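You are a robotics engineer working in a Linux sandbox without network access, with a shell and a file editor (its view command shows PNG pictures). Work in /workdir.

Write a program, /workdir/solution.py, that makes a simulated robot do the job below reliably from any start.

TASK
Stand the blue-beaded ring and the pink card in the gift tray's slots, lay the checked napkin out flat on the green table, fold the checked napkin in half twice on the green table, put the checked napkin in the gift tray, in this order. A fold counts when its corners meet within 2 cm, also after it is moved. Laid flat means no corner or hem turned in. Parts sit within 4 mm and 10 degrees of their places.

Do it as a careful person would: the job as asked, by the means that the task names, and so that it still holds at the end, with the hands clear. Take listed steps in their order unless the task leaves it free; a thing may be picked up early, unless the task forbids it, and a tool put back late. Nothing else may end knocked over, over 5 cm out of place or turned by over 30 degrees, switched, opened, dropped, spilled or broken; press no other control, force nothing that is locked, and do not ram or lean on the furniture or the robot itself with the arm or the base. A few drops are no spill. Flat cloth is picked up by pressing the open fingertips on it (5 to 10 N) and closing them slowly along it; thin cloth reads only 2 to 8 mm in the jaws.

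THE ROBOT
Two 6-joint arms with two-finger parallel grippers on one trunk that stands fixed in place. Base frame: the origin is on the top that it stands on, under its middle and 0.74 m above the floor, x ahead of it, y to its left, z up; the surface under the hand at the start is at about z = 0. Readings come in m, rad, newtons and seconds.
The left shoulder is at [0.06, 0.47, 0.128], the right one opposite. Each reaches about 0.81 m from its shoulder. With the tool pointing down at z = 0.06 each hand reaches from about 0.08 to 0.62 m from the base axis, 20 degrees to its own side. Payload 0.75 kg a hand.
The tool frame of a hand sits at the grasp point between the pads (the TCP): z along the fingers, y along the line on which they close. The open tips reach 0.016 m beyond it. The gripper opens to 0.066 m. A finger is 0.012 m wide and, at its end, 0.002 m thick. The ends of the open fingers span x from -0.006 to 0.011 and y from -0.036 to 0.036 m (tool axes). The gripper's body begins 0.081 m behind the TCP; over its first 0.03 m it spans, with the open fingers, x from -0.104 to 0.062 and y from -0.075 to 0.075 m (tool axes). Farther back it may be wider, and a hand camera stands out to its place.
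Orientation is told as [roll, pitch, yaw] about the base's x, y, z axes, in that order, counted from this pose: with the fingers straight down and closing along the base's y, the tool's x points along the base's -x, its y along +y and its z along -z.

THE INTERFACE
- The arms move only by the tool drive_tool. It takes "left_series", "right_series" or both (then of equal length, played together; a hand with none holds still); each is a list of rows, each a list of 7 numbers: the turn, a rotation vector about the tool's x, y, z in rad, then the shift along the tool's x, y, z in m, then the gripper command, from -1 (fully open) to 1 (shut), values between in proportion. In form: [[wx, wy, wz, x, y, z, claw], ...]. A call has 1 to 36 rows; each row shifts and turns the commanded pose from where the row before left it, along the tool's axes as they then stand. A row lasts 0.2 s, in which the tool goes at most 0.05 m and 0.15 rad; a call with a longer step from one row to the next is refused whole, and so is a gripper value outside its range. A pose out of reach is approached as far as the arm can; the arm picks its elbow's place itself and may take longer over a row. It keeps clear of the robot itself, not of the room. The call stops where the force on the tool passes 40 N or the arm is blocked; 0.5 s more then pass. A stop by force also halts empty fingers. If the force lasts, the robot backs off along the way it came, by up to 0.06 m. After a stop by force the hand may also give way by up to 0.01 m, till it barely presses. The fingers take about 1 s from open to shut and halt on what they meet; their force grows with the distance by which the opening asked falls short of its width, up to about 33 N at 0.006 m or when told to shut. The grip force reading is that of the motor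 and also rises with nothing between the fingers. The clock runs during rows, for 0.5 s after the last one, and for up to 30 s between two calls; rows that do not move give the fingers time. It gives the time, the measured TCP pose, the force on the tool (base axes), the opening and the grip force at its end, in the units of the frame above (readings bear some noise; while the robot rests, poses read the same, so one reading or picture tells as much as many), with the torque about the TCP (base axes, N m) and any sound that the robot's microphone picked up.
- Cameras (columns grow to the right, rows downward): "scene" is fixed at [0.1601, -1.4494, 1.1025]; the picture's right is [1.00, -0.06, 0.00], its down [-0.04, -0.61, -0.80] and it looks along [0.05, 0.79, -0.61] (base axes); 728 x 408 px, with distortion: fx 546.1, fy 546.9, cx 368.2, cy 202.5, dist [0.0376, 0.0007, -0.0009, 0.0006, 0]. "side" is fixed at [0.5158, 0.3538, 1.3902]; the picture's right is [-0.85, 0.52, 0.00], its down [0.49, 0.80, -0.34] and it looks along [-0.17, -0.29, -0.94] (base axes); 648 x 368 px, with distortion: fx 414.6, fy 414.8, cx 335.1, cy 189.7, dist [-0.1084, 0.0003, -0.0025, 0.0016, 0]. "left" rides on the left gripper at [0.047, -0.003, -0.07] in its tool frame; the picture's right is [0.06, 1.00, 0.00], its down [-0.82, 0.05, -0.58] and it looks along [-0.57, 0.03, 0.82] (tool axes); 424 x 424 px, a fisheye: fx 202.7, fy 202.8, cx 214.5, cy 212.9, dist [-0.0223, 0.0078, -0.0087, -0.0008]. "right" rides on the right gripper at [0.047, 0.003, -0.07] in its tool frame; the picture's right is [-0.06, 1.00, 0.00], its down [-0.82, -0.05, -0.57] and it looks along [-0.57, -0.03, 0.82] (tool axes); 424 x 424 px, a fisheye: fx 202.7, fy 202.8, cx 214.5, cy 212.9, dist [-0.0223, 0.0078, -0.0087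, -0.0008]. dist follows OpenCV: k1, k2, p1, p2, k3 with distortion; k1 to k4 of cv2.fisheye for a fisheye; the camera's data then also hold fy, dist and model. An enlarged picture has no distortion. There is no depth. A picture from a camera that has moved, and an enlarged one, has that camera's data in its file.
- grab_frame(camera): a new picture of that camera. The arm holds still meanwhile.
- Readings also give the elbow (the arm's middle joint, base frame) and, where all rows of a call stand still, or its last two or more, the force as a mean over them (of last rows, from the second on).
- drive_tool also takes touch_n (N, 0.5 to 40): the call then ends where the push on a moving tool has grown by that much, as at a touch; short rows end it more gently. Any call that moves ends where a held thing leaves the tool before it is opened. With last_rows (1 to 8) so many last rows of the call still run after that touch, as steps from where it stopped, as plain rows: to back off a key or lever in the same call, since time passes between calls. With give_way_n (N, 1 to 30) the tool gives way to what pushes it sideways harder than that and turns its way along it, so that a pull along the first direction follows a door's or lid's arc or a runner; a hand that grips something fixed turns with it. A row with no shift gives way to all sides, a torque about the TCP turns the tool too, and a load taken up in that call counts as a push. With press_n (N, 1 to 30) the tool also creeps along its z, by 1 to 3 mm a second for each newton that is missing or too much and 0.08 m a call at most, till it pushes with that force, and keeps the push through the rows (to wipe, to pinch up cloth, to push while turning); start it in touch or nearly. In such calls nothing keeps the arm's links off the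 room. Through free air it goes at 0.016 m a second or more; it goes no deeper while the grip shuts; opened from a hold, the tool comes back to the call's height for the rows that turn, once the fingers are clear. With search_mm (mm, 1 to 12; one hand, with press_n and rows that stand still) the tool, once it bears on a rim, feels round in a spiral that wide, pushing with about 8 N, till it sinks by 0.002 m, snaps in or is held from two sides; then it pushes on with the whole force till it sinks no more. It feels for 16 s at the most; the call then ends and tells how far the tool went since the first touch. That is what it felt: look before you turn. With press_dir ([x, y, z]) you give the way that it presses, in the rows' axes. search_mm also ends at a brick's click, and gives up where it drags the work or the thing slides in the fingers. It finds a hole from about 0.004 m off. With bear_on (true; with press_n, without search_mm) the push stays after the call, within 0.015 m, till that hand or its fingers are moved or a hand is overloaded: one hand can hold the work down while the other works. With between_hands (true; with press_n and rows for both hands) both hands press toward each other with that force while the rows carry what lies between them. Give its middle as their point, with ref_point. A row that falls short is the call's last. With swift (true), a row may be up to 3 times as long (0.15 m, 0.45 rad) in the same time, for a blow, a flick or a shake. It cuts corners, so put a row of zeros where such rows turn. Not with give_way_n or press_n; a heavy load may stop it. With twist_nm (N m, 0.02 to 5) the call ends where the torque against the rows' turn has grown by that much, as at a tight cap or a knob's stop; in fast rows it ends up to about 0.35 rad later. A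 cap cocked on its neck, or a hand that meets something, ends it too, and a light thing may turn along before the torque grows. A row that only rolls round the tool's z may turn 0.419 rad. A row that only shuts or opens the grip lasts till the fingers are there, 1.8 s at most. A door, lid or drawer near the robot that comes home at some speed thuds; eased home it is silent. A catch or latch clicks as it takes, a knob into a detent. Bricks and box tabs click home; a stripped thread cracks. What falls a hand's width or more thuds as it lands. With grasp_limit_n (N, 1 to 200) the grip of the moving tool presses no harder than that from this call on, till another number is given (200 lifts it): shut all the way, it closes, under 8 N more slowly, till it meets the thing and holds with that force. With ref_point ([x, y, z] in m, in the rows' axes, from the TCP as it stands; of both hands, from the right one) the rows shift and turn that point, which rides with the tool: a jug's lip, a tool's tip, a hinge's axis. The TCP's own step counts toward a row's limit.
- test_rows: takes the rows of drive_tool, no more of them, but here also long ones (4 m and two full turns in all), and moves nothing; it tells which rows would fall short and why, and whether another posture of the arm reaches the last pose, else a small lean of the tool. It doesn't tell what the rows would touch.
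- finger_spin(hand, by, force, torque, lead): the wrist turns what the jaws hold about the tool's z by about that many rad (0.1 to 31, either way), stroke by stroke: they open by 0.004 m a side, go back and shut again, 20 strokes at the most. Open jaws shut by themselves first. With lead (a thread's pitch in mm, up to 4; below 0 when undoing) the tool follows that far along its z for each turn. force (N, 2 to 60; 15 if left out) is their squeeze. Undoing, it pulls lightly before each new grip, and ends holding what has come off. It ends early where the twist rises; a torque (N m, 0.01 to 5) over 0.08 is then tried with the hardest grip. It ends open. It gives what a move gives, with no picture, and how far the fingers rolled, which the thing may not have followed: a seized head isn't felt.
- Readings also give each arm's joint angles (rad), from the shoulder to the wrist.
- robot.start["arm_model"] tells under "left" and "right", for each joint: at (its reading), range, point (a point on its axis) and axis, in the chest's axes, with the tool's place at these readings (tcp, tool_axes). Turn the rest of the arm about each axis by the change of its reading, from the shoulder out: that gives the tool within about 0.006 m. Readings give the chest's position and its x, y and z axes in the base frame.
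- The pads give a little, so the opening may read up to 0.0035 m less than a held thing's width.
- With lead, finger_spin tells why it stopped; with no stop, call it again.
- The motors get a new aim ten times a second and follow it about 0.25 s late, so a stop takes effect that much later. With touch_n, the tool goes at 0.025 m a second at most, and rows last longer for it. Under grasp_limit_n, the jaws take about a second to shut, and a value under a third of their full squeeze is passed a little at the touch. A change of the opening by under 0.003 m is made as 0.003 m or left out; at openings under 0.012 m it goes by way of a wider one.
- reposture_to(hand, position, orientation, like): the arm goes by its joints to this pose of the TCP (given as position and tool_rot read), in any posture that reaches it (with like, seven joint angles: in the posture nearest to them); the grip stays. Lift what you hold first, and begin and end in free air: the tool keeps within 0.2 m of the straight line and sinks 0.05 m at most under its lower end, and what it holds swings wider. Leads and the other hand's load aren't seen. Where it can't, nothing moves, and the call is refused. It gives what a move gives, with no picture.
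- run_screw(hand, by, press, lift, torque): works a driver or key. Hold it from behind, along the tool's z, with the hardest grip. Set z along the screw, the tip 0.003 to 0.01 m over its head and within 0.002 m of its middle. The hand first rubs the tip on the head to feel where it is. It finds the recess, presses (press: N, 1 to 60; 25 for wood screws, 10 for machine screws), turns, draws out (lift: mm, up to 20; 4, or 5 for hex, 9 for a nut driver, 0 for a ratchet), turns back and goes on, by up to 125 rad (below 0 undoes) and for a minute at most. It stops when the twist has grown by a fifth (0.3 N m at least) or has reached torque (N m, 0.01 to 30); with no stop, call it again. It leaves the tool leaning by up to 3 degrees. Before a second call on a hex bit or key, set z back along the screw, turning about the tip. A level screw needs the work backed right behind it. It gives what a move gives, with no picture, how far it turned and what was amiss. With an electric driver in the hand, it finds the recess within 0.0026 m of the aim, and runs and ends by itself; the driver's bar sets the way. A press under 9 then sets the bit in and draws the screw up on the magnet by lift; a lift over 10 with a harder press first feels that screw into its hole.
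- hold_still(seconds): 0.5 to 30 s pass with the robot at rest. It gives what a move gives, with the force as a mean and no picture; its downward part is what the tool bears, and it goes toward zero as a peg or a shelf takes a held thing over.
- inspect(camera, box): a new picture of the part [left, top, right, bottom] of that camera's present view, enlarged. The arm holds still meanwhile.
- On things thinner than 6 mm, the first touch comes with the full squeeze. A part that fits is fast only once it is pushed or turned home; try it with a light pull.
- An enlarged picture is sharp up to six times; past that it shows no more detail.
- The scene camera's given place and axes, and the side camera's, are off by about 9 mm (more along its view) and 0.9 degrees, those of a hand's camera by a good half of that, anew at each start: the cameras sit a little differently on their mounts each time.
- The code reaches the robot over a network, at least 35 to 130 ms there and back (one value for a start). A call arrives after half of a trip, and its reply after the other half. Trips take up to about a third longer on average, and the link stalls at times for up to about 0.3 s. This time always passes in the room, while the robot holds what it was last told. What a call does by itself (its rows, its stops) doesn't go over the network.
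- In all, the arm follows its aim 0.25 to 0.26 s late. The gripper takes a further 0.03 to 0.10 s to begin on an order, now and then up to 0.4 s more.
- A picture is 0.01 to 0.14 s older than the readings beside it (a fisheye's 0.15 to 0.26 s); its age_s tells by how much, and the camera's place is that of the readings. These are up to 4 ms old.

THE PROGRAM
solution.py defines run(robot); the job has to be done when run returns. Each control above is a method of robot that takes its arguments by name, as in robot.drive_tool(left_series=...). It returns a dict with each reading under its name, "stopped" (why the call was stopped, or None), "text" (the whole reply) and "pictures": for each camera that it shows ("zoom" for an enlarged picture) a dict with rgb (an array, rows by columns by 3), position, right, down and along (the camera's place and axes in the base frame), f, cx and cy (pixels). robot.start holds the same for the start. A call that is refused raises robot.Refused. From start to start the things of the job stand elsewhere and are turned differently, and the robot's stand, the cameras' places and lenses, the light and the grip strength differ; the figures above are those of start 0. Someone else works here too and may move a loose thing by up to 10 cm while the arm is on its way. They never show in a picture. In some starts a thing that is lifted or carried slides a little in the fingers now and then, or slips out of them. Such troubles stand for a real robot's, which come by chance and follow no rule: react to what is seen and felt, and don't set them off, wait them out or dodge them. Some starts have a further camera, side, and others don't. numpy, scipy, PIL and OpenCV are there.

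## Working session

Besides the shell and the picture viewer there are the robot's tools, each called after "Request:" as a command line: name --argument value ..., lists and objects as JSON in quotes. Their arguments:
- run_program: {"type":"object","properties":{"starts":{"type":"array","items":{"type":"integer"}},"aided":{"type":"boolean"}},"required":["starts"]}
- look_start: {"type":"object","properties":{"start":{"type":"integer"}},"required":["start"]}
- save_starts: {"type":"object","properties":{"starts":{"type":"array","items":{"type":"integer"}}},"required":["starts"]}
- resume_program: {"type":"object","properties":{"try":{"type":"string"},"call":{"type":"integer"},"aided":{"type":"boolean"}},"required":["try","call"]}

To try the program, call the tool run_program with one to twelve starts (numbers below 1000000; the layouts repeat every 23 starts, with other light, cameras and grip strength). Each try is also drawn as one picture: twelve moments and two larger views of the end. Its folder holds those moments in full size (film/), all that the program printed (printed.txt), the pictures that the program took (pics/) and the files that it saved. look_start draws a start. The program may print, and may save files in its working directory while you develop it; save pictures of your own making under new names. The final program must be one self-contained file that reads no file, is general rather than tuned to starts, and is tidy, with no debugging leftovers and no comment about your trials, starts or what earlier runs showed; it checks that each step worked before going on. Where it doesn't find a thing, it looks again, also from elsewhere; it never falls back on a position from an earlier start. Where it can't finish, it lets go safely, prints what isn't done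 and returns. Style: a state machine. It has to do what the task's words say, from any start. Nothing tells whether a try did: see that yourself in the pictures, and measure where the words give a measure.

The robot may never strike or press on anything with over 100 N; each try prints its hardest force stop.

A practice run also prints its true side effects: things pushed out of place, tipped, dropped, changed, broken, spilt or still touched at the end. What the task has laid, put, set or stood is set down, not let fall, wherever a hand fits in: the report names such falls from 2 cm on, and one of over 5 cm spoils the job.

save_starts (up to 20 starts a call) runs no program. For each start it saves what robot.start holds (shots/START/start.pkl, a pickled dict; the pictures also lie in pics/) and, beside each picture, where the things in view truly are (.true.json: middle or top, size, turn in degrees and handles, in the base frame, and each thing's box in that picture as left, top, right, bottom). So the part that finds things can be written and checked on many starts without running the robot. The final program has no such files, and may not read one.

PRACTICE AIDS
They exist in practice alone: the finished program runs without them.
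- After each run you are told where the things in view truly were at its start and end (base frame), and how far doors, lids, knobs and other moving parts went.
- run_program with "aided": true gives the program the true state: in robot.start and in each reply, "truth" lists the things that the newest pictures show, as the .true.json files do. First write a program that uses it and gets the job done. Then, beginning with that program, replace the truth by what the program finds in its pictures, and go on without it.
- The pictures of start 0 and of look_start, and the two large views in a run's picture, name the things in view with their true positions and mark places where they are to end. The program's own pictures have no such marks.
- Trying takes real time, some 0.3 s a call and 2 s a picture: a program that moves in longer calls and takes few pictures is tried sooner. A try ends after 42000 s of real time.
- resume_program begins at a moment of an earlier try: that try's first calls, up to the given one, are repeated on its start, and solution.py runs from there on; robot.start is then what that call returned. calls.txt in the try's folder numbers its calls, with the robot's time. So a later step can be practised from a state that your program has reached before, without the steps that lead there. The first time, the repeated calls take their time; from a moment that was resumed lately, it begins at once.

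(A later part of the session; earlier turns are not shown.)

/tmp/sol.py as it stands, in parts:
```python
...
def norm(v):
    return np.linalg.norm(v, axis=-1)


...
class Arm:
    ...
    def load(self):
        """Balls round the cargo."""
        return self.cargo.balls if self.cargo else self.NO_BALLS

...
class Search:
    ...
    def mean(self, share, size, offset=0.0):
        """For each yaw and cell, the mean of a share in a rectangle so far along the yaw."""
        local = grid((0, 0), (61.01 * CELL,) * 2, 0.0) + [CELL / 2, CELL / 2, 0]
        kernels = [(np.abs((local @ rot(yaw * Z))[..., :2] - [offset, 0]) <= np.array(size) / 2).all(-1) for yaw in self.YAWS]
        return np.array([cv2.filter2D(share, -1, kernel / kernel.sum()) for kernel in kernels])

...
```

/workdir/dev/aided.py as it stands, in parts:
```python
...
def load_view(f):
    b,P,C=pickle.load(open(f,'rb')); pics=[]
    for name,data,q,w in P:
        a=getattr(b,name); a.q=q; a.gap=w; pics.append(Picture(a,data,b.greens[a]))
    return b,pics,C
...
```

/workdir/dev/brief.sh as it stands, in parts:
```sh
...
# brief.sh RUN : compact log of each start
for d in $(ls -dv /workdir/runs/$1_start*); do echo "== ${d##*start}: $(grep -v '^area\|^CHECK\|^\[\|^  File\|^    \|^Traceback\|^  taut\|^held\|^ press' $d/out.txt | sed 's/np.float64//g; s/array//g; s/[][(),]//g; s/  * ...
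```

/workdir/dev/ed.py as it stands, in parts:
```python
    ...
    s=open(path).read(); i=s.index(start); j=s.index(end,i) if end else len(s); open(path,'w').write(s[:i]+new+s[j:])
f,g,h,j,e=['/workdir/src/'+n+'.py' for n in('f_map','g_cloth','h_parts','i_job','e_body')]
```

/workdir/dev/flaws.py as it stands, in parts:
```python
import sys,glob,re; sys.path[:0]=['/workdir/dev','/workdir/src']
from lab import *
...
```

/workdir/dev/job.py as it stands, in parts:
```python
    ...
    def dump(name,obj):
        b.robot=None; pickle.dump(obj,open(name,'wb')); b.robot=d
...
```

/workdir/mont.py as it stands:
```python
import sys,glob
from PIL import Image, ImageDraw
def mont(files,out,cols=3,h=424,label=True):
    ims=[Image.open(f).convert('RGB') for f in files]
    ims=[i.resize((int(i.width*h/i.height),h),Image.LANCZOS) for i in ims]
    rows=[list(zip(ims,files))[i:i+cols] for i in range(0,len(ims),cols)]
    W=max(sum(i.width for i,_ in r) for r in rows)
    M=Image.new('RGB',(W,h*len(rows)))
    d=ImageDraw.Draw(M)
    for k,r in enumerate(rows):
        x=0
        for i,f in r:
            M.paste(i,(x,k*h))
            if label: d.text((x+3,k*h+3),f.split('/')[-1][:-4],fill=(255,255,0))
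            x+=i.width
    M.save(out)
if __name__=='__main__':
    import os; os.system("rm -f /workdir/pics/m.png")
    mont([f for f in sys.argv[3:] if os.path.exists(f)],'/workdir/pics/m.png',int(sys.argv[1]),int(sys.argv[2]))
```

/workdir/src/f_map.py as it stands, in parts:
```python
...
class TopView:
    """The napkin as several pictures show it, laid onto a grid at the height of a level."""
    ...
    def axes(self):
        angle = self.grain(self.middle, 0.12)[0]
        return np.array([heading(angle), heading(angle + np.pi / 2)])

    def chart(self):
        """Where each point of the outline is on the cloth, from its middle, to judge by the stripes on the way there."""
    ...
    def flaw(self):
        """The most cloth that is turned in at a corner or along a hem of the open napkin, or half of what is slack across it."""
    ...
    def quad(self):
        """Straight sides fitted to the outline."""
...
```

View /workdir/pics/m.png

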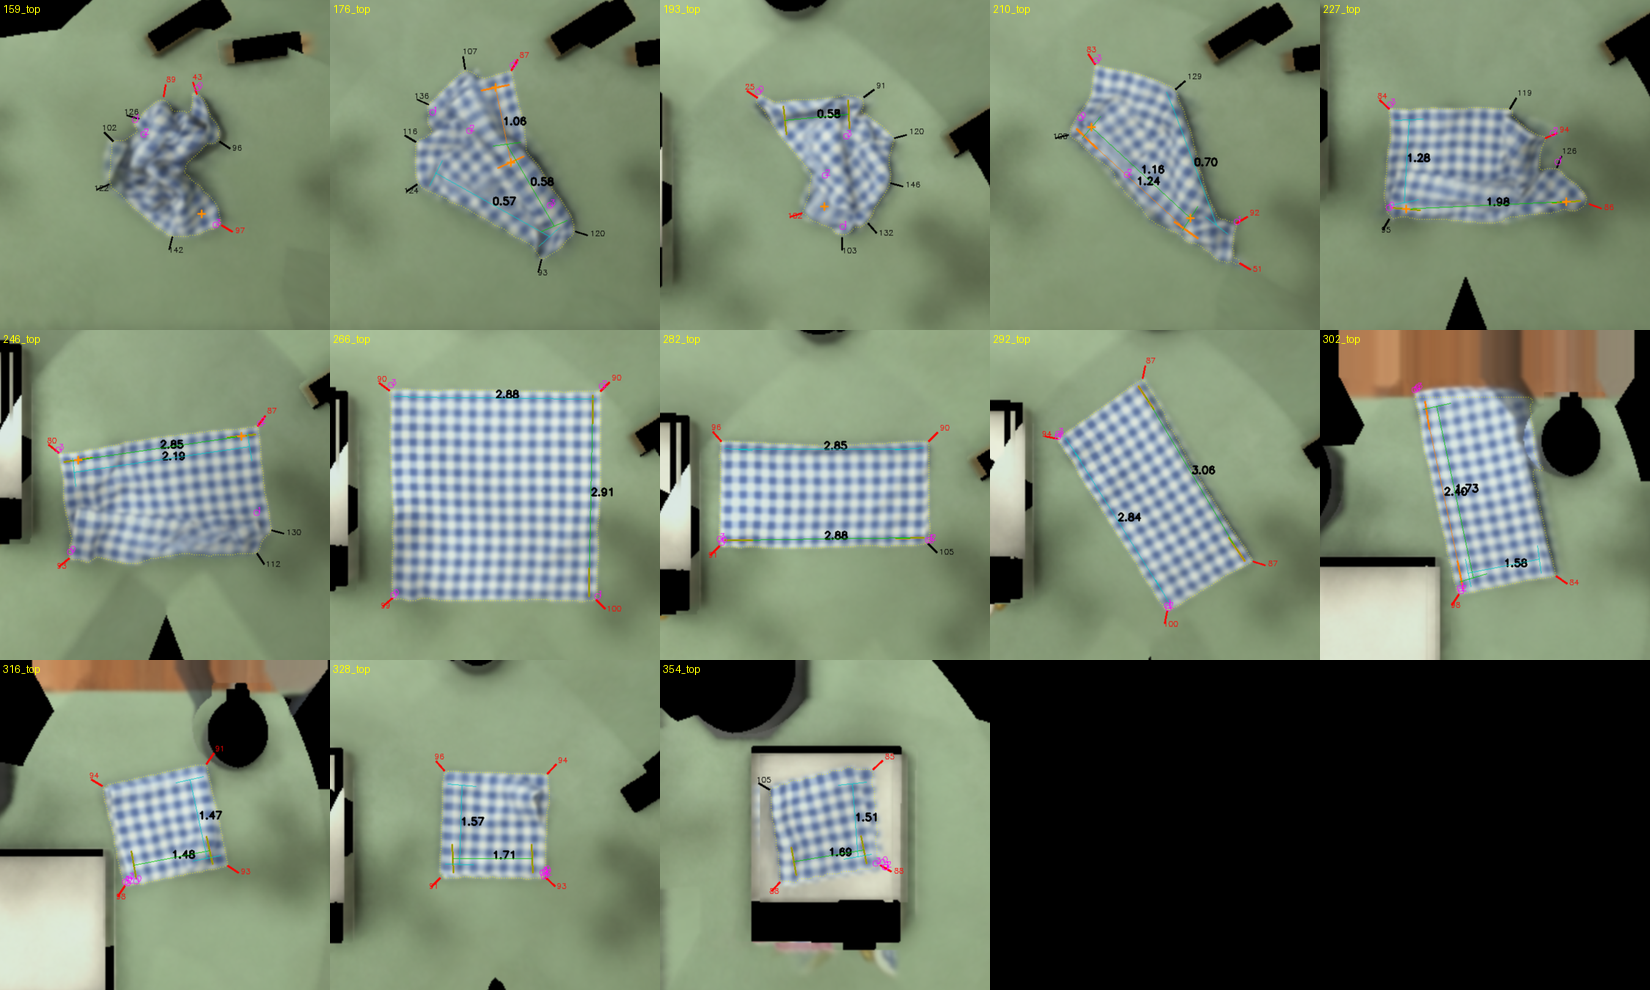

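```bash
cd /workdir; for s in 85 87 89 90; do echo "=== $s"; grep -E "NAP|flaw|flap|== |hem |trail|^[a-z_]+:|END" runs/108_start$s/out.txt | sed 's/\[real [0-9]*\] //g' | awk '/inspect_napkin/{f=1} f' | grep -v "== inspect" | grep -v "== flatten" | sed 's/dev [0-9]* sides \[[^]]*\] folds//' | cut -c1-170; done
```

```text
=== 85
 201 NAP area 0.0277  (None, None) | open 0.24 top 66 cuts [70  4 21  5]
 201 trail ['left'] [517 362]
 217 NAP area 0.0400  (None, None) | open 0.34 top 36 cuts [10 48 63  2]
 217 trail ['left'] [424   2]
flatten: a pinch came up empty
 228 NAP area 0.0401  (None, None) | open 0.34 top 36 cuts [  7 113  60   6]
 228 trail ['left'] [457 198]
flatten: a pinch came up empty
 239 NAP area 0.0395  (None, None) | open 0.34 top 31 cuts [ 4 54 58  5]
 239 trail ['left'] [561 252]
 256 NAP area 0.0367  (None, None) | open 0.31 top 37 cuts [ 4 21 79 15]
 256 trail ['left'] [432  29]
 272 NAP area 0.0562  (None, None) | open 0.47 top 44 cuts [ 4 21 13 43]
 272 hem 0.57A [427  -6] [558 251]
 293 NAP area 0.0553  (None, None) | open 0.46 top 35 cuts [ 7 54 40  1]
 293 hem 1.53A [328  38] [ 443 -172]
 309 NAP area 0.0999  (None, None) | open 0.84 top 35 cuts [ 7 21  3 11]
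 309 hem 2.88H [ 468 -127] [464 132]
 328 NAP area 0.1138  (None, None) | open 0.95 top 22 cuts [37  6  3  4]
     flaw 29.9 corners [30.  2.  2.  4.] z [ 1.  7.  3. 12.]
 328 hem 2.76H [497 185] [214 181]
 345 NAP area 0.1133  (None, None) | open 0.95 top 29 cuts [ 8 24  2  5]
     flaw 31.9 corners [32. -3.  9.  4.] z [ 1.  5.  1. 19.]
 345 hem 2.73H [481 175] [198 183]
 363 NAP area 0.1161  (0, None) | open 0.98 top 20 cuts [10  7 15  5]
     flaw 7.8 corners [6. 0. 0. 8.] z [ 3.  3.  2. 20.]
 363 hem 2.45H [ 490 -135] [506 131]
 381 NAP area 0.1139  (0, None) | open 0.96 top 15 cuts [11  2  6  5]
     flaw 9.3 corners [ 9. -0. -0.  9.] z [ 1.  3.  2. 15.]
 381 hem 2.68H [492 185] [220 193]
 399 NAP area 0.1101  (None, None) | open 0.92 top 25 cuts [10  8  6  9]
     flaw 22.7 corners [15.  5. 20. -3.] z [ 1.  1. 15. 15.]
 399 hem 2.57H [471 169] [196 163]
 417 NAP area 0.1158  (0, None) | open 0.98 top 14 cuts [10  3  6  9]
     flaw 18.7 corners [19. -2. -2.  9.] z [ 1.  6. 10.  9.]
 417 hem 3.14H [ 484 -135] [497 141]
 435 NAP area 0.1184  (0, 0) | open 0.98 top 10 cuts [6 2 4 4]
     flaw 1.8 corners [ 1. -5. -5.  1.] z [ 1.  3.  5. 10.]
435 t916 == first_fold
 451 NAP area 0.0608  (None, None) | open 0.52 top 17 pairs 24 24 [ 402 -152    1] [ 380 -143    1] [367 187   4] [347 200   1] cuts [ 3  1  7 18]
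 451 trail ['left'] [218 149]
 467 NAP area 0.0392  (None, None) | open 0.35 top 37 cuts [ 2 14 22 22]
 467 hem 2.67H [538 275] [315 146]
 484 NAP area 0.0646  (None, None) | open 0.55 top 26 cuts [13  1  7 10]
 484 hem 2.01H [ 352 -105] [341 128]
 505 NAP area 0.1053  (None, None) | open 0.89 top 26 cuts [16  6  3 25]
     flaw 52.7 corners [ 4.  4.  4. 53.] z [ 7.  1.  8. 12.]
 505 hem 2.25H [202 -93] [ 475 -111]
 523 NAP area 0.1137  (0, None) | open 0.95 top 19 cuts [ 2 14  8 17]
     flaw 8.3 corners [6. 8. 6. 6.] z [ 6. 10.  1. 16.]
 523 hem 2.59H [ 214 -132] [ 493 -139]
 541 NAP area 0.1035  (None, None) | open 0.87 top 28 cuts [ 8  9 12 15]
     flaw 46.5 corners [24.  5. 28.  9.] z [ 8. 10.  7. 11.]
 541 hem 2.34H [469 135] [202 127]
 558 NAP area 0.1165  (0, None) | open 0.99 top 17 cuts [ 8  5 11  7]
     flaw 6.8 corners [7. 5. 4. 7.] z [ 8. 14.  2. 17.]
END 1192 calls 559 ring [ 452 -270   51] y-90 t0 card [180 417  38] y-123 t2 stand [181 416  13] y-123 t0 block [210 275  15] y-90 t0 open 0.99 top 17
=== 87
 174 NAP area 0.0325  (None, None) | open 0.29 top 63 cuts [23 12 29 20]
 174 trail ['left'] [478 261]
 192 NAP area 0.0486  (None, None) | open 0.41 top 39 cuts [ 5 36 10  9]
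 192 hem 1.33A [292 151] [564 247]
flatten: stopped in row 3 (left hand): the held thing left the tool; the commanded pose is now the measured one
 209 NAP area 0.0454  (None, None) | open 0.40 top 37 cuts [ 19  35 246  86]
 209 hem 1.09A [547 239] [315 161]
 226 NAP area 0.0652  (None, None) | open 0.55 top 26 cuts [29 14  4  8]
 226 hem 1.71A [384 104] [ 299 -106]
 242 NAP area 0.0972  (None, None) | open 0.81 top 37 cuts [ 5  4 17 16]
 242 hem 2.42H [228  94] [ 254 -161]
flatten: a pinch came up empty
 261 NAP area 0.0939  (None, None) | open 0.79 top 35 cuts [15  1 35 19]
 261 hem 1.55H [476 140] [242 107]
 277 NAP area 0.1071  (None, None) | open 0.91 top 27 cuts [31  5 14  4]
     flaw 27.7 corners [28. 19.  6.  7.] z [3. 2. 1. 1.]
 277 hem 3.01H [ 494 -121] [514 157]
 295 NAP area 0.1163  (0, 0) | open 0.99 top 14 cuts [9 7 5 5]
     flaw 7.8 corners [ 8. -2. -2.  8.] z [ 3.  1.  1. 13.]
 295 hem 2.71H [491 177] [213 179]
 313 NAP area 0.1141  (None, None) | open 0.95 top 29 cuts [14 20  3  6]
     flaw 28.1 corners [28. -1.  7.  3.] z [ 3.  1.  1. 20.]
 313 hem 2.75H [482 169] [199 184]
 330 NAP area 0.1142  (None, None) | open 0.99 top 21 cuts [33  9 13  5]
     flaw 35.5 corners [35.  3.  3.  7.] z [ 3.  1.  3. 20.]
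 330 hem 2.84H [ 492 -130] [502 141]
 349 NAP area 0.1177  (0, 0) | open 1.00 top 12 cuts [ 5 13  3  4]
     flaw 3.8 corners [2. 0. 0. 2.] z [ 2. 12.  3. 11.]
349 t686 == first_fold
 365 NAP area 0.0598  (1, 1) | open 0.51 top 17 pairs 12 13 [ 391 -171    5] [ 380 -170    1] [383 167  11] [378 174   1] cuts [3 3 4 8]
365 t716 == place_napkin
 376 NAP area 0.0582  (1, 1) | open 0.51 top 17 pairs 10 13 [ 230 -171    5] [ 227 -162    1] [515   0  11] [518   8   1] cuts [5 2 6 0]
376 t736 == to_edge
384 t760 == second_fold
 387 NAP area 0.0537  (None, 1) | open 0.51 top 16 pairs 9 13 [ -90 -280    2] [ -89 -271    0] [ 241 -200   11] [ 247 -194    1] cuts [0 2 8 2]
 401 NAP area 0.0301  (2, None) | open 0.26 top 17 worst 24 [ 231 -201   16] [ 249 -196    2] [ 248 -194    1] [ 246 -201    1] cuts [4 9 5 2]
     flap tip [-11.   2.] bad 0.029 at 0.44
 401 trail ['left'] [ 77 -91]
flatten: stopped in row 4 (left hand): the held thing left the tool; the commanded pose is now the measured one
 414 NAP area 0.0298  (2, None) | open 0.26 top 16 worst 21 [ 224 -202   11] [ 243 -199    5] [ 239 -203    4] [ 241 -196    1] cuts [1 6 5 4]
     flap tip [-13.  -4.] bad 0.047 at 0.50
 414 trail ['left'] [191 -61]
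 431 NAP area 0.0353  (None, None) | open 0.30 top 40 cuts [ 1 31  6 51]
 431 hem 0.92A [352 106] [492 193]
flatten: stopped in row 4 (left hand): the held thing left the tool; the commanded pose is now the measured one
 445 NAP area 0.0342  (None, None) | open 0.30 top 38 cuts [ 2 32  4 49]
 445 hem 0.92A [361  91] [547 237]
 461 NAP area 0.0377  (None, None) | open 0.32 top 37 cuts [17  3  9 65]
 461 hem 0.69H [178 -88] [178 110]
 481 NAP area 0.0636  (None, None) | open 0.54 top 48 cuts [14 22 17 52]
 481 trail ['left'] [400 122]
 495 NAP area 0.0382  (None, None) | open 0.34 top 38 cuts [45 14  6 33]
 495 hem 1.17H [550 242] [340 130]
 513 NAP area 0.0598  (None, None) | open 0.51 top 40 cuts [13  6 33  8]
 513 hem 1.42H [189 139] [405  35]
 531 NAP area 0.0805  (None, None) | open 0.69 top 41 cuts [10 16 15 20]
 531 hem 2.15H [497 102] [242 146]
 550 NAP area 0.0993  (None, None) | open 0.84 top 24 cuts [12  2 19  5]
 550 hem 2.37H [473 135] [205 165]
 568 NAP area 0.1106  (None, None) | open 0.93 top 26 cuts [ 8 15 25 11]
     flaw 31.5 corners [31.  5. 12.  6.] z [1. 1. 3. 1.]
END 1201 calls 591 ring [ 451 -319   51] y-90 t0 card [ 450 -440   43] y90 t0 stand [234 382  13] y-79 t0 block [211 226  16] y-89 t1 open 0.93 top 26
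=== 89
 179 NAP area 0.0322  (None, None) | open 0.26 top 74 cuts [15 50  7 12]
 179 trail ['left'] [350 451]
 196 NAP area 0.0291  (None, None) | open 0.25 top 47 cuts [59  8 25 19]
 196 trail ['left'] [554 249]
 213 NAP area 0.0387  (None, None) | open 0.32 top 44 cuts [ 10 108   4  36]
 213 trail ['left'] [365 120]
 230 NAP area 0.0441  (None, None) | open 0.38 top 38 cuts [  0 146   7   5]
 230 hem 1.86H [377   1] [559 232]
 253 NAP area 0.0495  (None, None) | open 0.43 top 25 cuts [11 16 92 46]
 253 hem 2.38H [361 -38] [483 190]
 271 NAP area 0.1177  (0, None) | open 0.97 top 8 cuts [ 3  3 15  5]
     flaw 13.4 corners [ 3. -4. -4. 13.] z [1. 4. 4. 1.]
 271 hem 2.79H [ 208 -123] [ 486 -123]
 288 NAP area 0.1169  (0, None) | open 0.97 top 10 cuts [ 1  6 19  3]
     flaw 12.7 corners [-1.  1. 13. -1.] z [2. 5. 2. 1.]
 288 hem 2.64H [466 212] [189 183]
 306 NAP area 0.1142  (None, None) | open 0.95 top 21 cuts [19 10  5 12]
     flaw 38.3 corners [38. -2. -2.  4.] z [1. 1. 1. 1.]
 306 hem 2.86H [ 488 -131] [502 147]
 324 NAP area 0.1186  (0, 0) | open 0.99 top 21 cuts [7 5 5 8]
     flaw 4.5 corners [ 4. -3. -3. -0.] z [ 1. 21.  3.  1.]
324 t660 == first_fold
 340 NAP area 0.0601  (1, None) | open 0.49 top 17 pairs 8 36 [ 378 -139   10] [ 389 -172    1] [382 168   1] [390 167   1] cuts [4 0 7 5]
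340 t692 == place_napkin
 350 NAP area 0.0587  (1, None) | open 0.50 top 17 pairs 9 34 [ 249 -135   10] [ 226 -159    1] [511  15   1] [515   7   1] cuts [1 6 8 1]
350 t711 == to_edge
357 t731 == second_fold
 360 NAP area 0.0565  (None, None) | open 0.49 top 15 pairs 8 35 [ -64 -240    7] [ -94 -256   -1] [ 237 -181    1] [ 237 -189    1] cuts [5 7 6 1]
 374 NAP area 0.0309  (2, 2) | open 0.26 top 28 worst 20 [ 229 -181   16] [ 248 -178   12] [ 238 -182    1] [ 238 -189    1] cuts [ 6 10 10  2]
     flap tip [ 7. -9.] bad 0.054 at -0.12
 374 trail ['left'] [ 71 -74]
flatten: a pinch came up empty
 385 NAP area 0.0301  (2, None) | open 0.26 top 25 worst 23 [ 219 -183   16] [ 242 -182   12] [ 233 -185    1] [ 233 -192    1] cuts [ 2  9 13  2]
     flap tip [ -1. -14.] bad 0.048 at 0.34
 385 trail ['left'] [  94 -178]
 402 NAP area 0.0415  (None, None) | open 0.35 top 42 cuts [14 56  1 75]
 402 hem 0.76A [497  91] [564 252]
 421 NAP area 0.0581  (None, None) | open 0.49 top 36 cuts [10 12 17 34]
 421 hem 1.35A [ 365 -117] [269  46]
 437 NAP area 0.0923  (None, None) | open 0.77 top 33 cuts [ 7  0 11  5]
 437 hem 2.28A [ 467 -166] [463 115]
 454 NAP area 0.1076  (None, None) | open 0.88 top 33 cuts [ 5 15  6  1]
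     flaw 36.5 corners [12. -1. -1. 31.] z [3. 2. 1. 1.]
 454 hem 2.55H [480 179] [229 183]
 475 NAP area 0.1042  (None, None) | open 0.87 top 25 cuts [ 3 17  3 11]
     flaw 35.1 corners [19. 30. 12. 30.] z [1. 7. 1. 1.]
 475 hem 2.32H [487 155] [213 173]
 493 NAP area 0.1025  (None, None) | open 0.86 top 24 cuts [33  5 17 10]
     flaw 54.6 corners [55. 33. -0. 12.] z [7. 1. 1. 1.]
 493 hem 2.35H [ 456 -129] [466 134]
flatten: a pinch came up empty
 512 NAP area 0.0974  (None, None) | open 0.81 top 28 cuts [40 11 15 17]
 512 hem 1.95H [207 177] [437 135]
 530 NAP area 0.0895  (None, None) | open 0.75 top 29 cuts [26 13  4  9]
 530 hem 2.44H [ 199 -113] [478 -77]
 547 NAP area 0.0884  (None, None) | open 0.74 top 22 cuts [21  6  4 10]
 547 hem 2.59H [274 -80] [291 185]
 565 NAP area 0.1014  (None, None) | open 0.85 top 16 cuts [12  9 30  5]
     flaw 37.0 corners [32. 37.  7. 23.] z [3. 1. 1. 1.]
END 1226 calls 588 ring [ 453 -270   51] y90 t0 card [ 453 -391   43] y90 t0 stand [203 367  13] y-139 t0 block [258 214  16] y-117 t1 open 0.85 top 16
=== 90
 223 NAP area 0.0422  (None, None) | open 0.25 top 67 cuts [25 47 17 18]
 223 trail ['left'] [346 364]
 240 NAP area 0.0246  (None, None) | open 0.21 top 51 cuts [20 71  2  5]
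 240 trail ['left'] [606 212]
 256 NAP area 0.0528  (None, None) | open 0.46 top 46 cuts [13  4 20 10]
 256 hem 2.09H [276 158] [485  63]
 273 NAP area 0.1016  (None, None) | open 0.85 top 29 cuts [11  5  2 17]
     flaw 36.0 corners [ 3. 34. 10. 28.] z [ 1.  3. 10.  6.]
 273 hem 2.43H [ 211 -111] [ 486 -127]
 293 NAP area 0.1159  (0, None) | open 0.97 top 11 cuts [ 5  7  5 17]
     flaw 10.4 corners [ 5.  2.  2. 10.] z [2. 4. 1. 1.]
 293 hem 2.62H [ 216 -133] [ 492 -133]
 312 NAP area 0.1122  (None, None) | open 0.94 top 25 cuts [12 10 10 10]
     flaw 19.5 corners [19. 19. 11. -1.] z [1. 4. 1. 1.]
 312 hem 2.95H [ 504 -112] [494 167]
 331 NAP area 0.1089  (None, None) | open 0.91 top 27 cuts [ 7  4  8 10]
     flaw 26.4 corners [19.  4.  4.  1.] z [ 1. 11.  1.  1.]
 331 hem 2.63H [492 177] [209 169]
 348 NAP area 0.1162  (0, None) | open 0.98 top 14 cuts [18  7  5  5]
     flaw 9.4 corners [9. 0. 0. 9.] z [1. 1. 1. 1.]
 348 hem 3.14H [ 479 -133] [501 147]
 366 NAP area 0.1175  (0, 0) | open 0.99 top 10 cuts [7 5 5 2]
     flaw 4.8 corners [ 5. -1. -1.  5.] z [2. 8. 1. 1.]
366 t741 == first_fold
 382 NAP area 0.0604  (None, 1) | open 0.51 top 17 pairs 7 14 [ 357 -188    1] [ 371 -189    1] [390 156   1] [397 155   1] cuts [0 4 6 3]
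 382 trail ['left'] [ 219 -141]
 398 NAP area 0.0373  (None, None) | open 0.33 top 35 cuts [ 2 34 45  5]
 398 hem 0.60A [438  66] [585 221]
 416 NAP area 0.0361  (None, None) | open 0.29 top 34 cuts [ 1 40 43  2]
 416 hem 0.96H [ 506 -124] [506 142]
flatten: a pinch came up empty
 432 NAP area 0.0345  (None, None) | open 0.30 top 32 cuts [ 1  5 41 40]
 432 trail ['right'] [403 -81]
 449 NAP area 0.0494  (None, None) | open 0.42 top 40 cuts [23 36 15 12]
 449 hem 1.34H [391  35] [533 -64]
flatten: a pinch came up empty
 465 NAP area 0.0488  (None, None) | open 0.41 top 33 cuts [39 29 14 27]
 465 trail ['left'] [305 -59]
 482 NAP area 0.0356  (None, None) | open 0.31 top 33 cuts [12  5  9 68]
 482 hem 1.67A [562 263] [368  78]
flatten: stopped in row 4 (right hand): the held thing left the tool; the commanded pose is now the measured one
 498 NAP area 0.0358  (None, None) | open 0.31 top 30 cuts [13  1  3 92]
 498 hem 1.43A [559 267] [378  60]
 516 NAP area 0.0308  (None, None) | open 0.27 top 37 cuts [56 10 13  3]
 516 hem 1.70H [ 262 -112] [258  89]
 532 NAP area 0.0512  (None, None) | open 0.43 top 42 cuts [24 17  3 17]
 532 trail ['left'] [366 204]
 549 NAP area 0.0464  (None, None) | open 0.40 top 46 cuts [  4 111  33  36]
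 549 hem 1.12A [360 134] [536 241]
 565 NAP area 0.0918  (None, None) | open 0.76 top 31 cuts [32  7  2 14]
END 1180 calls 566 ring [ 452 -270   51] y-90 t0 card [218 446  38] y-113 t4 stand [216 447  13] y-113 t0 block [210 275  15] y-90 t0 open 0.76 top 31
```

```bash
cd /workdir; python mont.py 7 270 $(for n in 309 328 345 363 381 399 417 435 505 523 541 558; do echo runs/108_start85/v/${n}_top.png; done; for n in 277 295 313 330 349; do echo runs/108_start87/v/${n}_top.png; done;  for n in 271 288 306 324; do echo runs/108_start89/v/${n}_top.png; done; for n in 273 293 312 331 348 366; do echo runs/108_start90/v/${n}_top.png; done; for n in 314 332 514 532 550 567; do echo runs/108_start88/v/${n}_top.png; done)
```

```text
(no output)
```

View /workdir/pics/m.png

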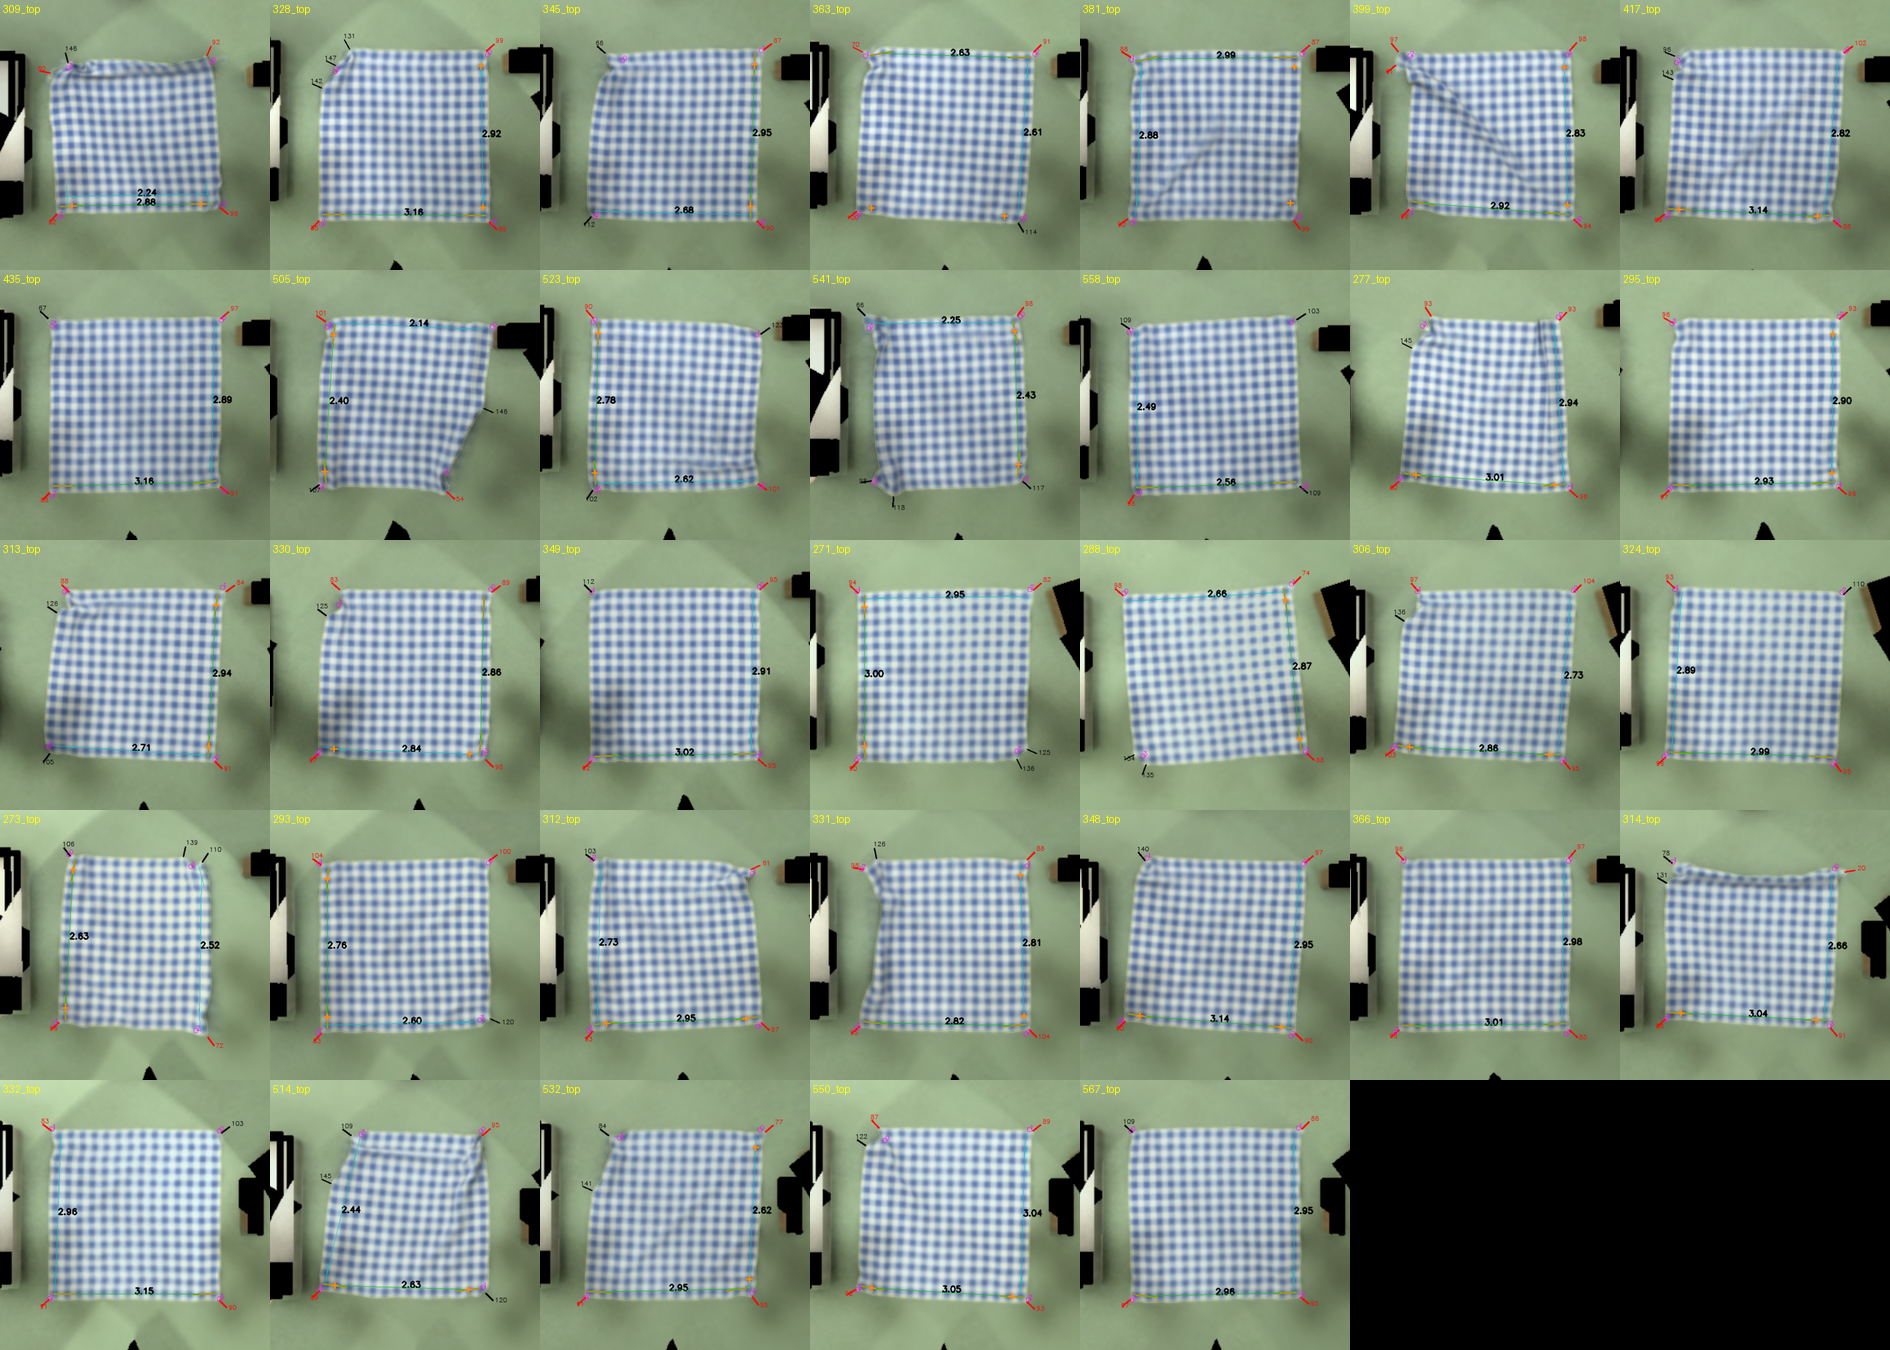

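```bash
cd /workdir; ls -d runs/09[5-9]* runs/10* | sed 's/_start.*//' | uniq -c; grep -n "HEM_LANDING =" bak/*/g_cloth.py | cut -c1-200; python - <<'E'
import pickle
I=pickle.load(open('/tmp/idx.pkl','rb')); print(type(I),len(I)); 
print(I[0] if isinstance(I,list) else next(iter(I.items())))
E
```

```text
      6 runs/095
      1 runs/096
      1 runs/097
      1 runs/098
      6 runs/099
      1 runs/100
      1 runs/101
      6 runs/102
      6 runs/103
      1 runs/104
      1 runs/105
      1 runs/106
      1 runs/107
      6 runs/108
bak/src_108/g_cloth.py:20:HEM_LANDING = [(-0.012, 0.0, 0.036), (0.01, 0.0, 0.026), (-0.004, 0.017, 0.006), (-0.008, 0.023, 0.0), (0.0, 0.0, 0.0)]
<class 'list'> 232
('flat', '077/58/277', '/workdir/runs/077_start58/v/277_top.pkl', 0.97, 23, None)
```

```bash
cd /workdir; cat > /tmp/lays.py <<'E'
import sys,re,glob,os,pickle
sys.path[:0]=['/workdir/dev','/workdir/src']
from aided import *
rows=[]
cache=pickle.load(open('/tmp/laycache.pkl','rb')) if os.path.exists('/tmp/laycache.pkl') else {}
def info(d,n):
    f=f'{d}/v/{n:03d}_top.pkl'
    if f not in cache:
        try:
            b,pics,C=load_view(f); tv=TopView(pics,b.room,centre=(0.35,0.02),size=(0.6,0.6)); fl=tv.flaw()
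            ch=tv.chart(); cs=[]
            q=tv.quad().corners
            out={}
            for sx in(-1,1):
                for sy in(-1,1):
                    k=np.argmax((tv.outline-tv.middle)@[sx,sy,0])
                    # the chart's corner in that direction
                    ax=tv.axes(); m=np.sign(ax@[sx,sy,0])*SIDE/2
                    out[sx,sy]=(norm(ch-m).min()-0.004)*1e3, C[np.argmax((C-tv.middle)@[sx,sy,0]),2]*1e3
            cache[f]=(fl*1e3,out,tv.area)
        except Exception as e: cache[f]=None
    return cache[f]
for d in sorted(glob.glob('/workdir/runs/09[0-9]_*')+glob.glob('/workdir/runs/10*')):
    if not os.path.exists(d+'/out.txt'): continue
    prev=None; hem=None
    for l in open(d+'/out.txt'):
        m=re.match(r' (\d+) NAP area ([\d.]+).*open ([\d.]+)',l)
        if m:
            n=int(m[1]); o=float(m[3])
            if hem and prev and prev[1]>=0.8: rows.append((d[14:],prev,hem,(n,o),info(d,prev[0]),info(d,n)))
            prev=(n,o); hem=None
        m=re.match(r' \d+ hem [\d.]+H \[ *(-?\d+) +(-?\d+)\] \[ *(-?\d+) +(-?\d+)\]',l)
        if m: hem=np.array(m.groups(),int).reshape(2,2)
        if re.match(r'flatten:',l): hem=None
pickle.dump(cache,open('/tmp/laycache.pkl','wb'))
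def kind(h):
    c=h.mean(0)-[350,20]; return ('far' if c[0]>0 else 'near') if abs(c[0])>abs(c[1]) else ('left' if c[1]>0 else 'right')
for r in sorted(rows,key=lambda r:kind(r[2])):
    s=lambda i:'-' if i is None else '%4.0f ['%i[0]+' '.join('%3.0f/%-2.0f'%i[1][k] for k in((-1,-1),(-1,1),(1,-1),(1,1)))+']'
    print('%-5s'%kind(r[2]),r[0].replace('_start','/'),r[3][0],'%.2f>%.2f'%(r[1][1],r[3][1]),s(r[4]),'->',s(r[5]))
E
echo "corners: near-right near-left far-right far-left (missing mm / z mm)"; timeout 550 python /tmp/lays.py
```

```text
corners: near-right near-left far-right far-left (missing mm / z mm)Traceback (most recent call last):
  File "/tmp/lays.py", line 30, in <module>
    if hem and prev and prev[1]>=0.8: rows.append((d[14:],prev,hem,(n,o),info(d,prev[0]),info(d,n)))
       ^^^
ValueError: The truth value of an array with more than one element is ambiguous. Use a.any() or a.all()
```

```bash
cd /workdir; sed -i 's/if hem and prev/if hem is not None and prev/' /tmp/lays.py; echo "corners: near-right near-left far-right far-left (missing mm / z mm)"; timeout 570 python /tmp/lays.py
```

```text
corners: near-right near-left far-right far-left (missing mm / z mm)
far   103/79 119 0.94>0.99   17 [  8/11  -3/15  -1/1   -2/3 ] ->    6 [ -0/3    3/18  -3/1   -3/1 ]
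far   103/94 146 0.80>0.74   96 [ 96/1   25/1   -1/3   16/1 ] ->   94 [ 23/24  56/1   -3/2   94/1 ]
far   108/85 328 0.84>0.95   37 [ 37/14  30/5   -3/1    2/29] ->   30 [ 30/12   1/1   -3/3   -3/7 ]
far   108/85 381 0.98>0.96    8 [ -3/3   -4/2    1/3    8/20] ->    9 [ -4/3   -4/2    1/1    1/15]
far   108/85 435 0.98>0.98   19 [ 19/9   -2/1   -3/10  -4/6 ] ->    2 [ -3/10   1/1   -2/5   -3/3 ]
far   108/87 295 0.91>0.99   29 [ 29/1   19/1   -2/3   -3/2 ] ->    8 [ -1/13  -2/1   -2/3   -3/1 ]
far   108/87 349 0.99>1.00   35 [ 35/1   -2/3   -2/3    7/20] ->    4 [  2/12  -3/2   -3/3   -2/11]
far   108/88 332 0.86>0.97   30 [ 20/1   18/1   -0/1    1/3 ] ->    5 [ -3/1    5/1   -1/1   -2/5 ]
far   108/88 532 0.86>0.93   53 [ 53/1   27/16  -3/5    9/18] ->   29 [ 27/1   -3/12  -2/1   -2/13]
far   108/88 567 0.97>0.99   37 [ 37/1   -3/10   0/1   -2/1 ] ->    3 [  2/1   -4/10  -1/1   -2/1 ]
far   108/89 324 0.95>0.99   38 [ 38/1    1/1    2/1   -0/1 ] ->    4 [  4/21   0/3   -0/1   -1/1 ]
far   108/90 331 0.94>0.91   19 [ 19/1   19/4   -1/1   -1/1 ] ->   27 [ 18/1   -3/11  -1/1   -2/1 ]
far   108/90 366 0.98>0.99    9 [  1/1   -2/1   -2/1   -1/1 ] ->    5 [ -3/8   -2/2   -2/1   -2/1 ]
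left  103/78 131 0.87>0.83   35 [ 35/1   33/1   -3/1    8/11] ->   52 [ 46/4    6/12  52/1   -3/1 ]
left  103/78 149 0.83>0.86   52 [ 46/4    6/12  52/1   -3/1 ] ->   52 [ 52/1   -2/1   32/2   -2/1 ]
left  103/98 155 0.93>0.94   49 [ -4/1    2/1   49/1    1/3 ] ->   57 [ 57/1    1/1   -1/1   13/1 ]
left  108/85 345 0.95>0.95   30 [ 30/12   1/1   -3/3   -3/7 ] ->   31 [ 31/1   -3/5    9/19  -3/1 ]
left  108/85 363 0.95>0.98   31 [ 31/1   -3/5    9/19  -3/1 ] ->    8 [ -3/3   -4/2    1/3    8/20]
left  108/85 399 0.96>0.92    9 [ -4/3   -4/2    1/1    1/15] ->   22 [ 14/15   4/15  20/1   -0/1 ]
left  108/85 417 0.92>0.98   22 [ 14/15   4/15  20/1   -0/1 ] ->   19 [ 19/9   -2/1   -3/10  -4/6 ]
left  108/85 558 0.87>0.99   46 [ 24/11   2/8   29/7    9/10] ->    7 [ -3/8    5/14   5/17  -1/2 ]
left  108/87 313 0.99>0.95    8 [ -1/13  -2/1   -2/3   -3/1 ] ->   27 [ 27/1   -3/1    7/20  -3/3 ]
left  108/87 330 0.95>0.99   27 [ 27/1   -3/1    7/20  -3/3 ] ->   35 [ 35/1   -2/3   -2/3    7/20]
left  108/87 568 0.84>0.93   50 [ 36/1   -1/1   36/7    7/1 ] ->   31 [ 31/1   -3/1   11/1    3/3 ]
left  108/88 550 0.93>0.97   29 [ 27/1   -3/12  -2/1   -2/13] ->   37 [ 37/1   -3/10   0/1   -2/1 ]
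left  108/89 306 0.97>0.95   13 [  0/2   -3/5   13/1   -3/2 ] ->   38 [ 38/1    1/1    2/1   -0/1 ]
left  108/89 475 0.88>0.87   36 [ 12/1    1/3   -1/1   31/2 ] ->   35 [ 19/1   31/7   13/1   29/1 ]
left  108/89 493 0.87>0.86   35 [ 19/1   31/7   13/1   29/1 ] ->   53 [ 53/1   33/1   -1/7   13/1 ]
left  108/89 530 0.81>0.75   55 [ 55/1   31/1    1/1   29/1 ] ->   69 [ 55/1   29/1   67/11  11/1 ]
left  108/90 348 0.91>0.98   27 [ 18/1   -3/11  -1/1   -2/1 ] ->    9 [  1/1   -2/1   -2/1   -1/1 ]
near  103/83 135 0.80>0.87   81 [ -3/1   -1/1   48/1   81/1 ] ->   47 [ -2/11   2/1   45/1   22/1 ]
right 103/83 153 0.87>0.73   47 [ -2/11   2/1   45/1   22/1 ] ->   86 [ -2/1   76/1   14/1   86/15]
right 108/85 523 0.89>0.95   54 [  5/12  -3/7   -3/8   54/1 ] ->    9 [ -3/6    9/10   5/16  -1/1 ]
right 108/85 541 0.95>0.87    9 [ -3/6    9/10   5/16  -1/1 ] ->   46 [ 24/11   2/8   29/7    9/10]
right 108/89 288 0.97>0.97   13 [ -3/4   -3/4   -0/1   13/1 ] ->   13 [  0/2   -3/5   13/1   -3/2 ]
right 108/90 293 0.85>0.97   36 [ -3/1   34/6   -2/3   27/10] ->   11 [ -3/4   -3/2   -3/1   11/1 ]
right 108/90 312 0.97>0.94   11 [ -3/4   -3/2   -3/1   11/1 ] ->   19 [ 19/1   19/4   -1/1   -1/1 ]
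```

```bash
cd /workdir; cat /tmp/f1.py | head -50; timeout 500 python /tmp/f1.py 2>&1 | tail -30
```

```text
import sys,glob,re; sys.path[:0]=['/workdir/dev','/workdir/src']
from lab import *
for run in sorted(glob.glob('/workdir/runs/09[1-9]_*')+glob.glob('/workdir/runs/10*')):
    if not os.path.exists(run+'/out.txt'): continue
    tops=sorted(glob.glob(run+'/v/*_top.pkl')); txt=open(run+'/out.txt').read()
    for n in re.findall(r'(\d+) t\d+ == first_fold',txt):
        k=[i for i,t in enumerate(tops) if int(os.path.basename(t)[:3])==int(n)]
        if not k or k[0]+1>=len(tops): continue
        b,pics,C0=load_view(tops[k[0]]); C1=pickle.load(open(tops[k[0]+1],'rb'))[2]
        b.room.boxes.pop("mast's foot",None); top=TopView(pics,b.room); q=top.quad().corners
        idx=[[i for i in np.argsort(C0[:,0]) if (C0[i,1]>C0[:,1].mean())==side] for side in(False,True)]
        s=''
        for near,far in idx:
            qn,qf=(q[norm((q-C0[i])[:,:2]).argmin()] for i in(near,far))
            ax=unit(qf-qn); ch=top.chart(); 
            s+=' | far-near %s z %2.0f %2.0f  seen-true %3.0f %3.0f len %.0f'%(mm((C1[far]-C1[near])[:2]),C1[far,2]*1e3,C1[near,2]*1e3,(qn-C0[near])@ax*1e3,(qf-C0[far])@ax*1e3,norm(C0[far]-C0[near])*1e3)
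        seg=txt[txt.index(n+' t',txt.index('== first_fold')-30 if 0 else 0):]
        seg=txt[re.search(n+r' t\d+ == first_fold',txt).start():]; m=re.search(r'pinch (.*)',seg)
        print(run[-11:].replace('_start','/'),n,'turn %3.0f'%np.degrees(bearing(C0[idx[0][1]]-C0[idx[0][0]])),s,m and m[1][:42])
095/84 108 turn  -4  | far-near [ 3 -3] z  1  1  seen-true   1  -1 len 340 | far-near [ 6 -4] z  3  1  seen-true  -1   3 len 342 [[0.5, 0.1, -2.2], [0.2, -1.1, -2.1]] [0.0
095/94 176 turn  -2  | far-near [10 -3] z  2  1  seen-true  -4   1 len 342 | far-near [ 15 -11] z 16  1  seen-true  -0   4 len 341 [[0.7, -1.4, -1.6], [-0.4, 0.1, -1.5]] [0.
099/83 161 turn  -1  | far-near [1 4] z  1  1  seen-true   2  -1 len 337 | far-near [6 0] z 12  8  seen-true   4   3 len 333 [[0.8, 0.1, -0.8], [-0.3, 0.5, 0.6]] [0.00
099/95 87 turn  -3  | far-near [ 3 -1] z  1  1  seen-true  11  10 len 335 | far-near [2 1] z  3  1  seen-true  10   8 len 346 [[-1.2, 0.6, -2.9], [0.1, -0.1, -0.1]] [0.
099/98 162 turn   4  | far-near [9 4] z  8  7  seen-true  -1  -5 len 336 | far-near [6 3] z  3  2  seen-true  -3  -4 len 339 [[-1.2, -0.7, -2.4], [0.3, -0.2, -0.5]] [0
103/79 119 turn  -2  | far-near [ 9 -5] z  1  2  seen-true   4   4 len 338 | far-near [ 6 -5] z  1  1  seen-true  -8   2 len 337 [[-0.3, 1.5, -1.8], [-0.3, -0.2, -2.4]] [0
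103/83 170 turn  -2  | far-near [-4 -2] z  6  1  seen-true   6  10 len 344 | far-near [-23 -30] z  2  9  seen-true -43  31 len 259 [[-0.0, 0.5, -1.7], [0.5, 0.1, 1.1]] [0.00
103/95 115 turn   4  | far-near [-7 26] z  2  1  seen-true  -8  31 len 304 | far-near [ 3 10] z  2  1  seen-true  10  10 len 345 [[-1.7, 0.8, -3.2], [-0.1, -1.2, -0.7]] [0
108/85 435 turn  -0  | far-near [22 -9] z  1  1  seen-true -13  -6 len 340 | far-near [ 20 -13] z  4  1  seen-true  -7  -2 len 341 [[-0.5, 0.7, -1.6], [-1.7, 0.5, -2.3]] [0.
108/86 266 turn   1  | far-near [6 3] z  6  1  seen-true   6   8 len 343 | far-near [ 1 -5] z  1  1  seen-true   8   7 len 344 [[-0.7, 0.3, -2.0], [-0.2, 0.4, -1.4]] [0.
108/87 349 turn  -1  | far-near [11 -1] z  5  1  seen-true  -6   3 len 336 | far-near [ 5 -7] z 11  1  seen-true   0   9 len 338 [[-1.3, 1.4, -2.9], [-2.0, 0.4, -2.8]] [0.
108/88 332 turn  -1  | far-near [11 -3] z  1  1  seen-true   1   1 len 340 | far-near [18 -3] z 10  7  seen-true  -3   4 len 335 [[-1.1, 1.4, -2.7], [0.7, -0.4, -0.8]] [0.
108/88 567 turn   0  | far-near [11 -2] z  6  6  seen-true  -6   6 len 337 | far-near [ 5 -2] z  3  1  seen-true  -0   3 len 336 [[-0.4, 0.8, -2.7], [-0.3, -0.3, -0.7]] [0
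108/89 324 turn  -4  | far-near [ 11 -33] z  1 10  seen-true  -4   4 len 336 | far-near [ 8 -1] z  1  1  seen-true  -2  -3 len 344 [[-1.2, 1.8, -1.9], [-0.3, 0.3, -0.5]] [0.
108/90 366 turn  -3  | far-near [14 -1] z  1  1  seen-true  -3  -1 len 342 | far-near [ 7 -1] z  1  1  seen-true  -6  -7 len 345 [[-1.1, 1.3, -1.4], [-1.8, -1.2, -1.5]] [0
```

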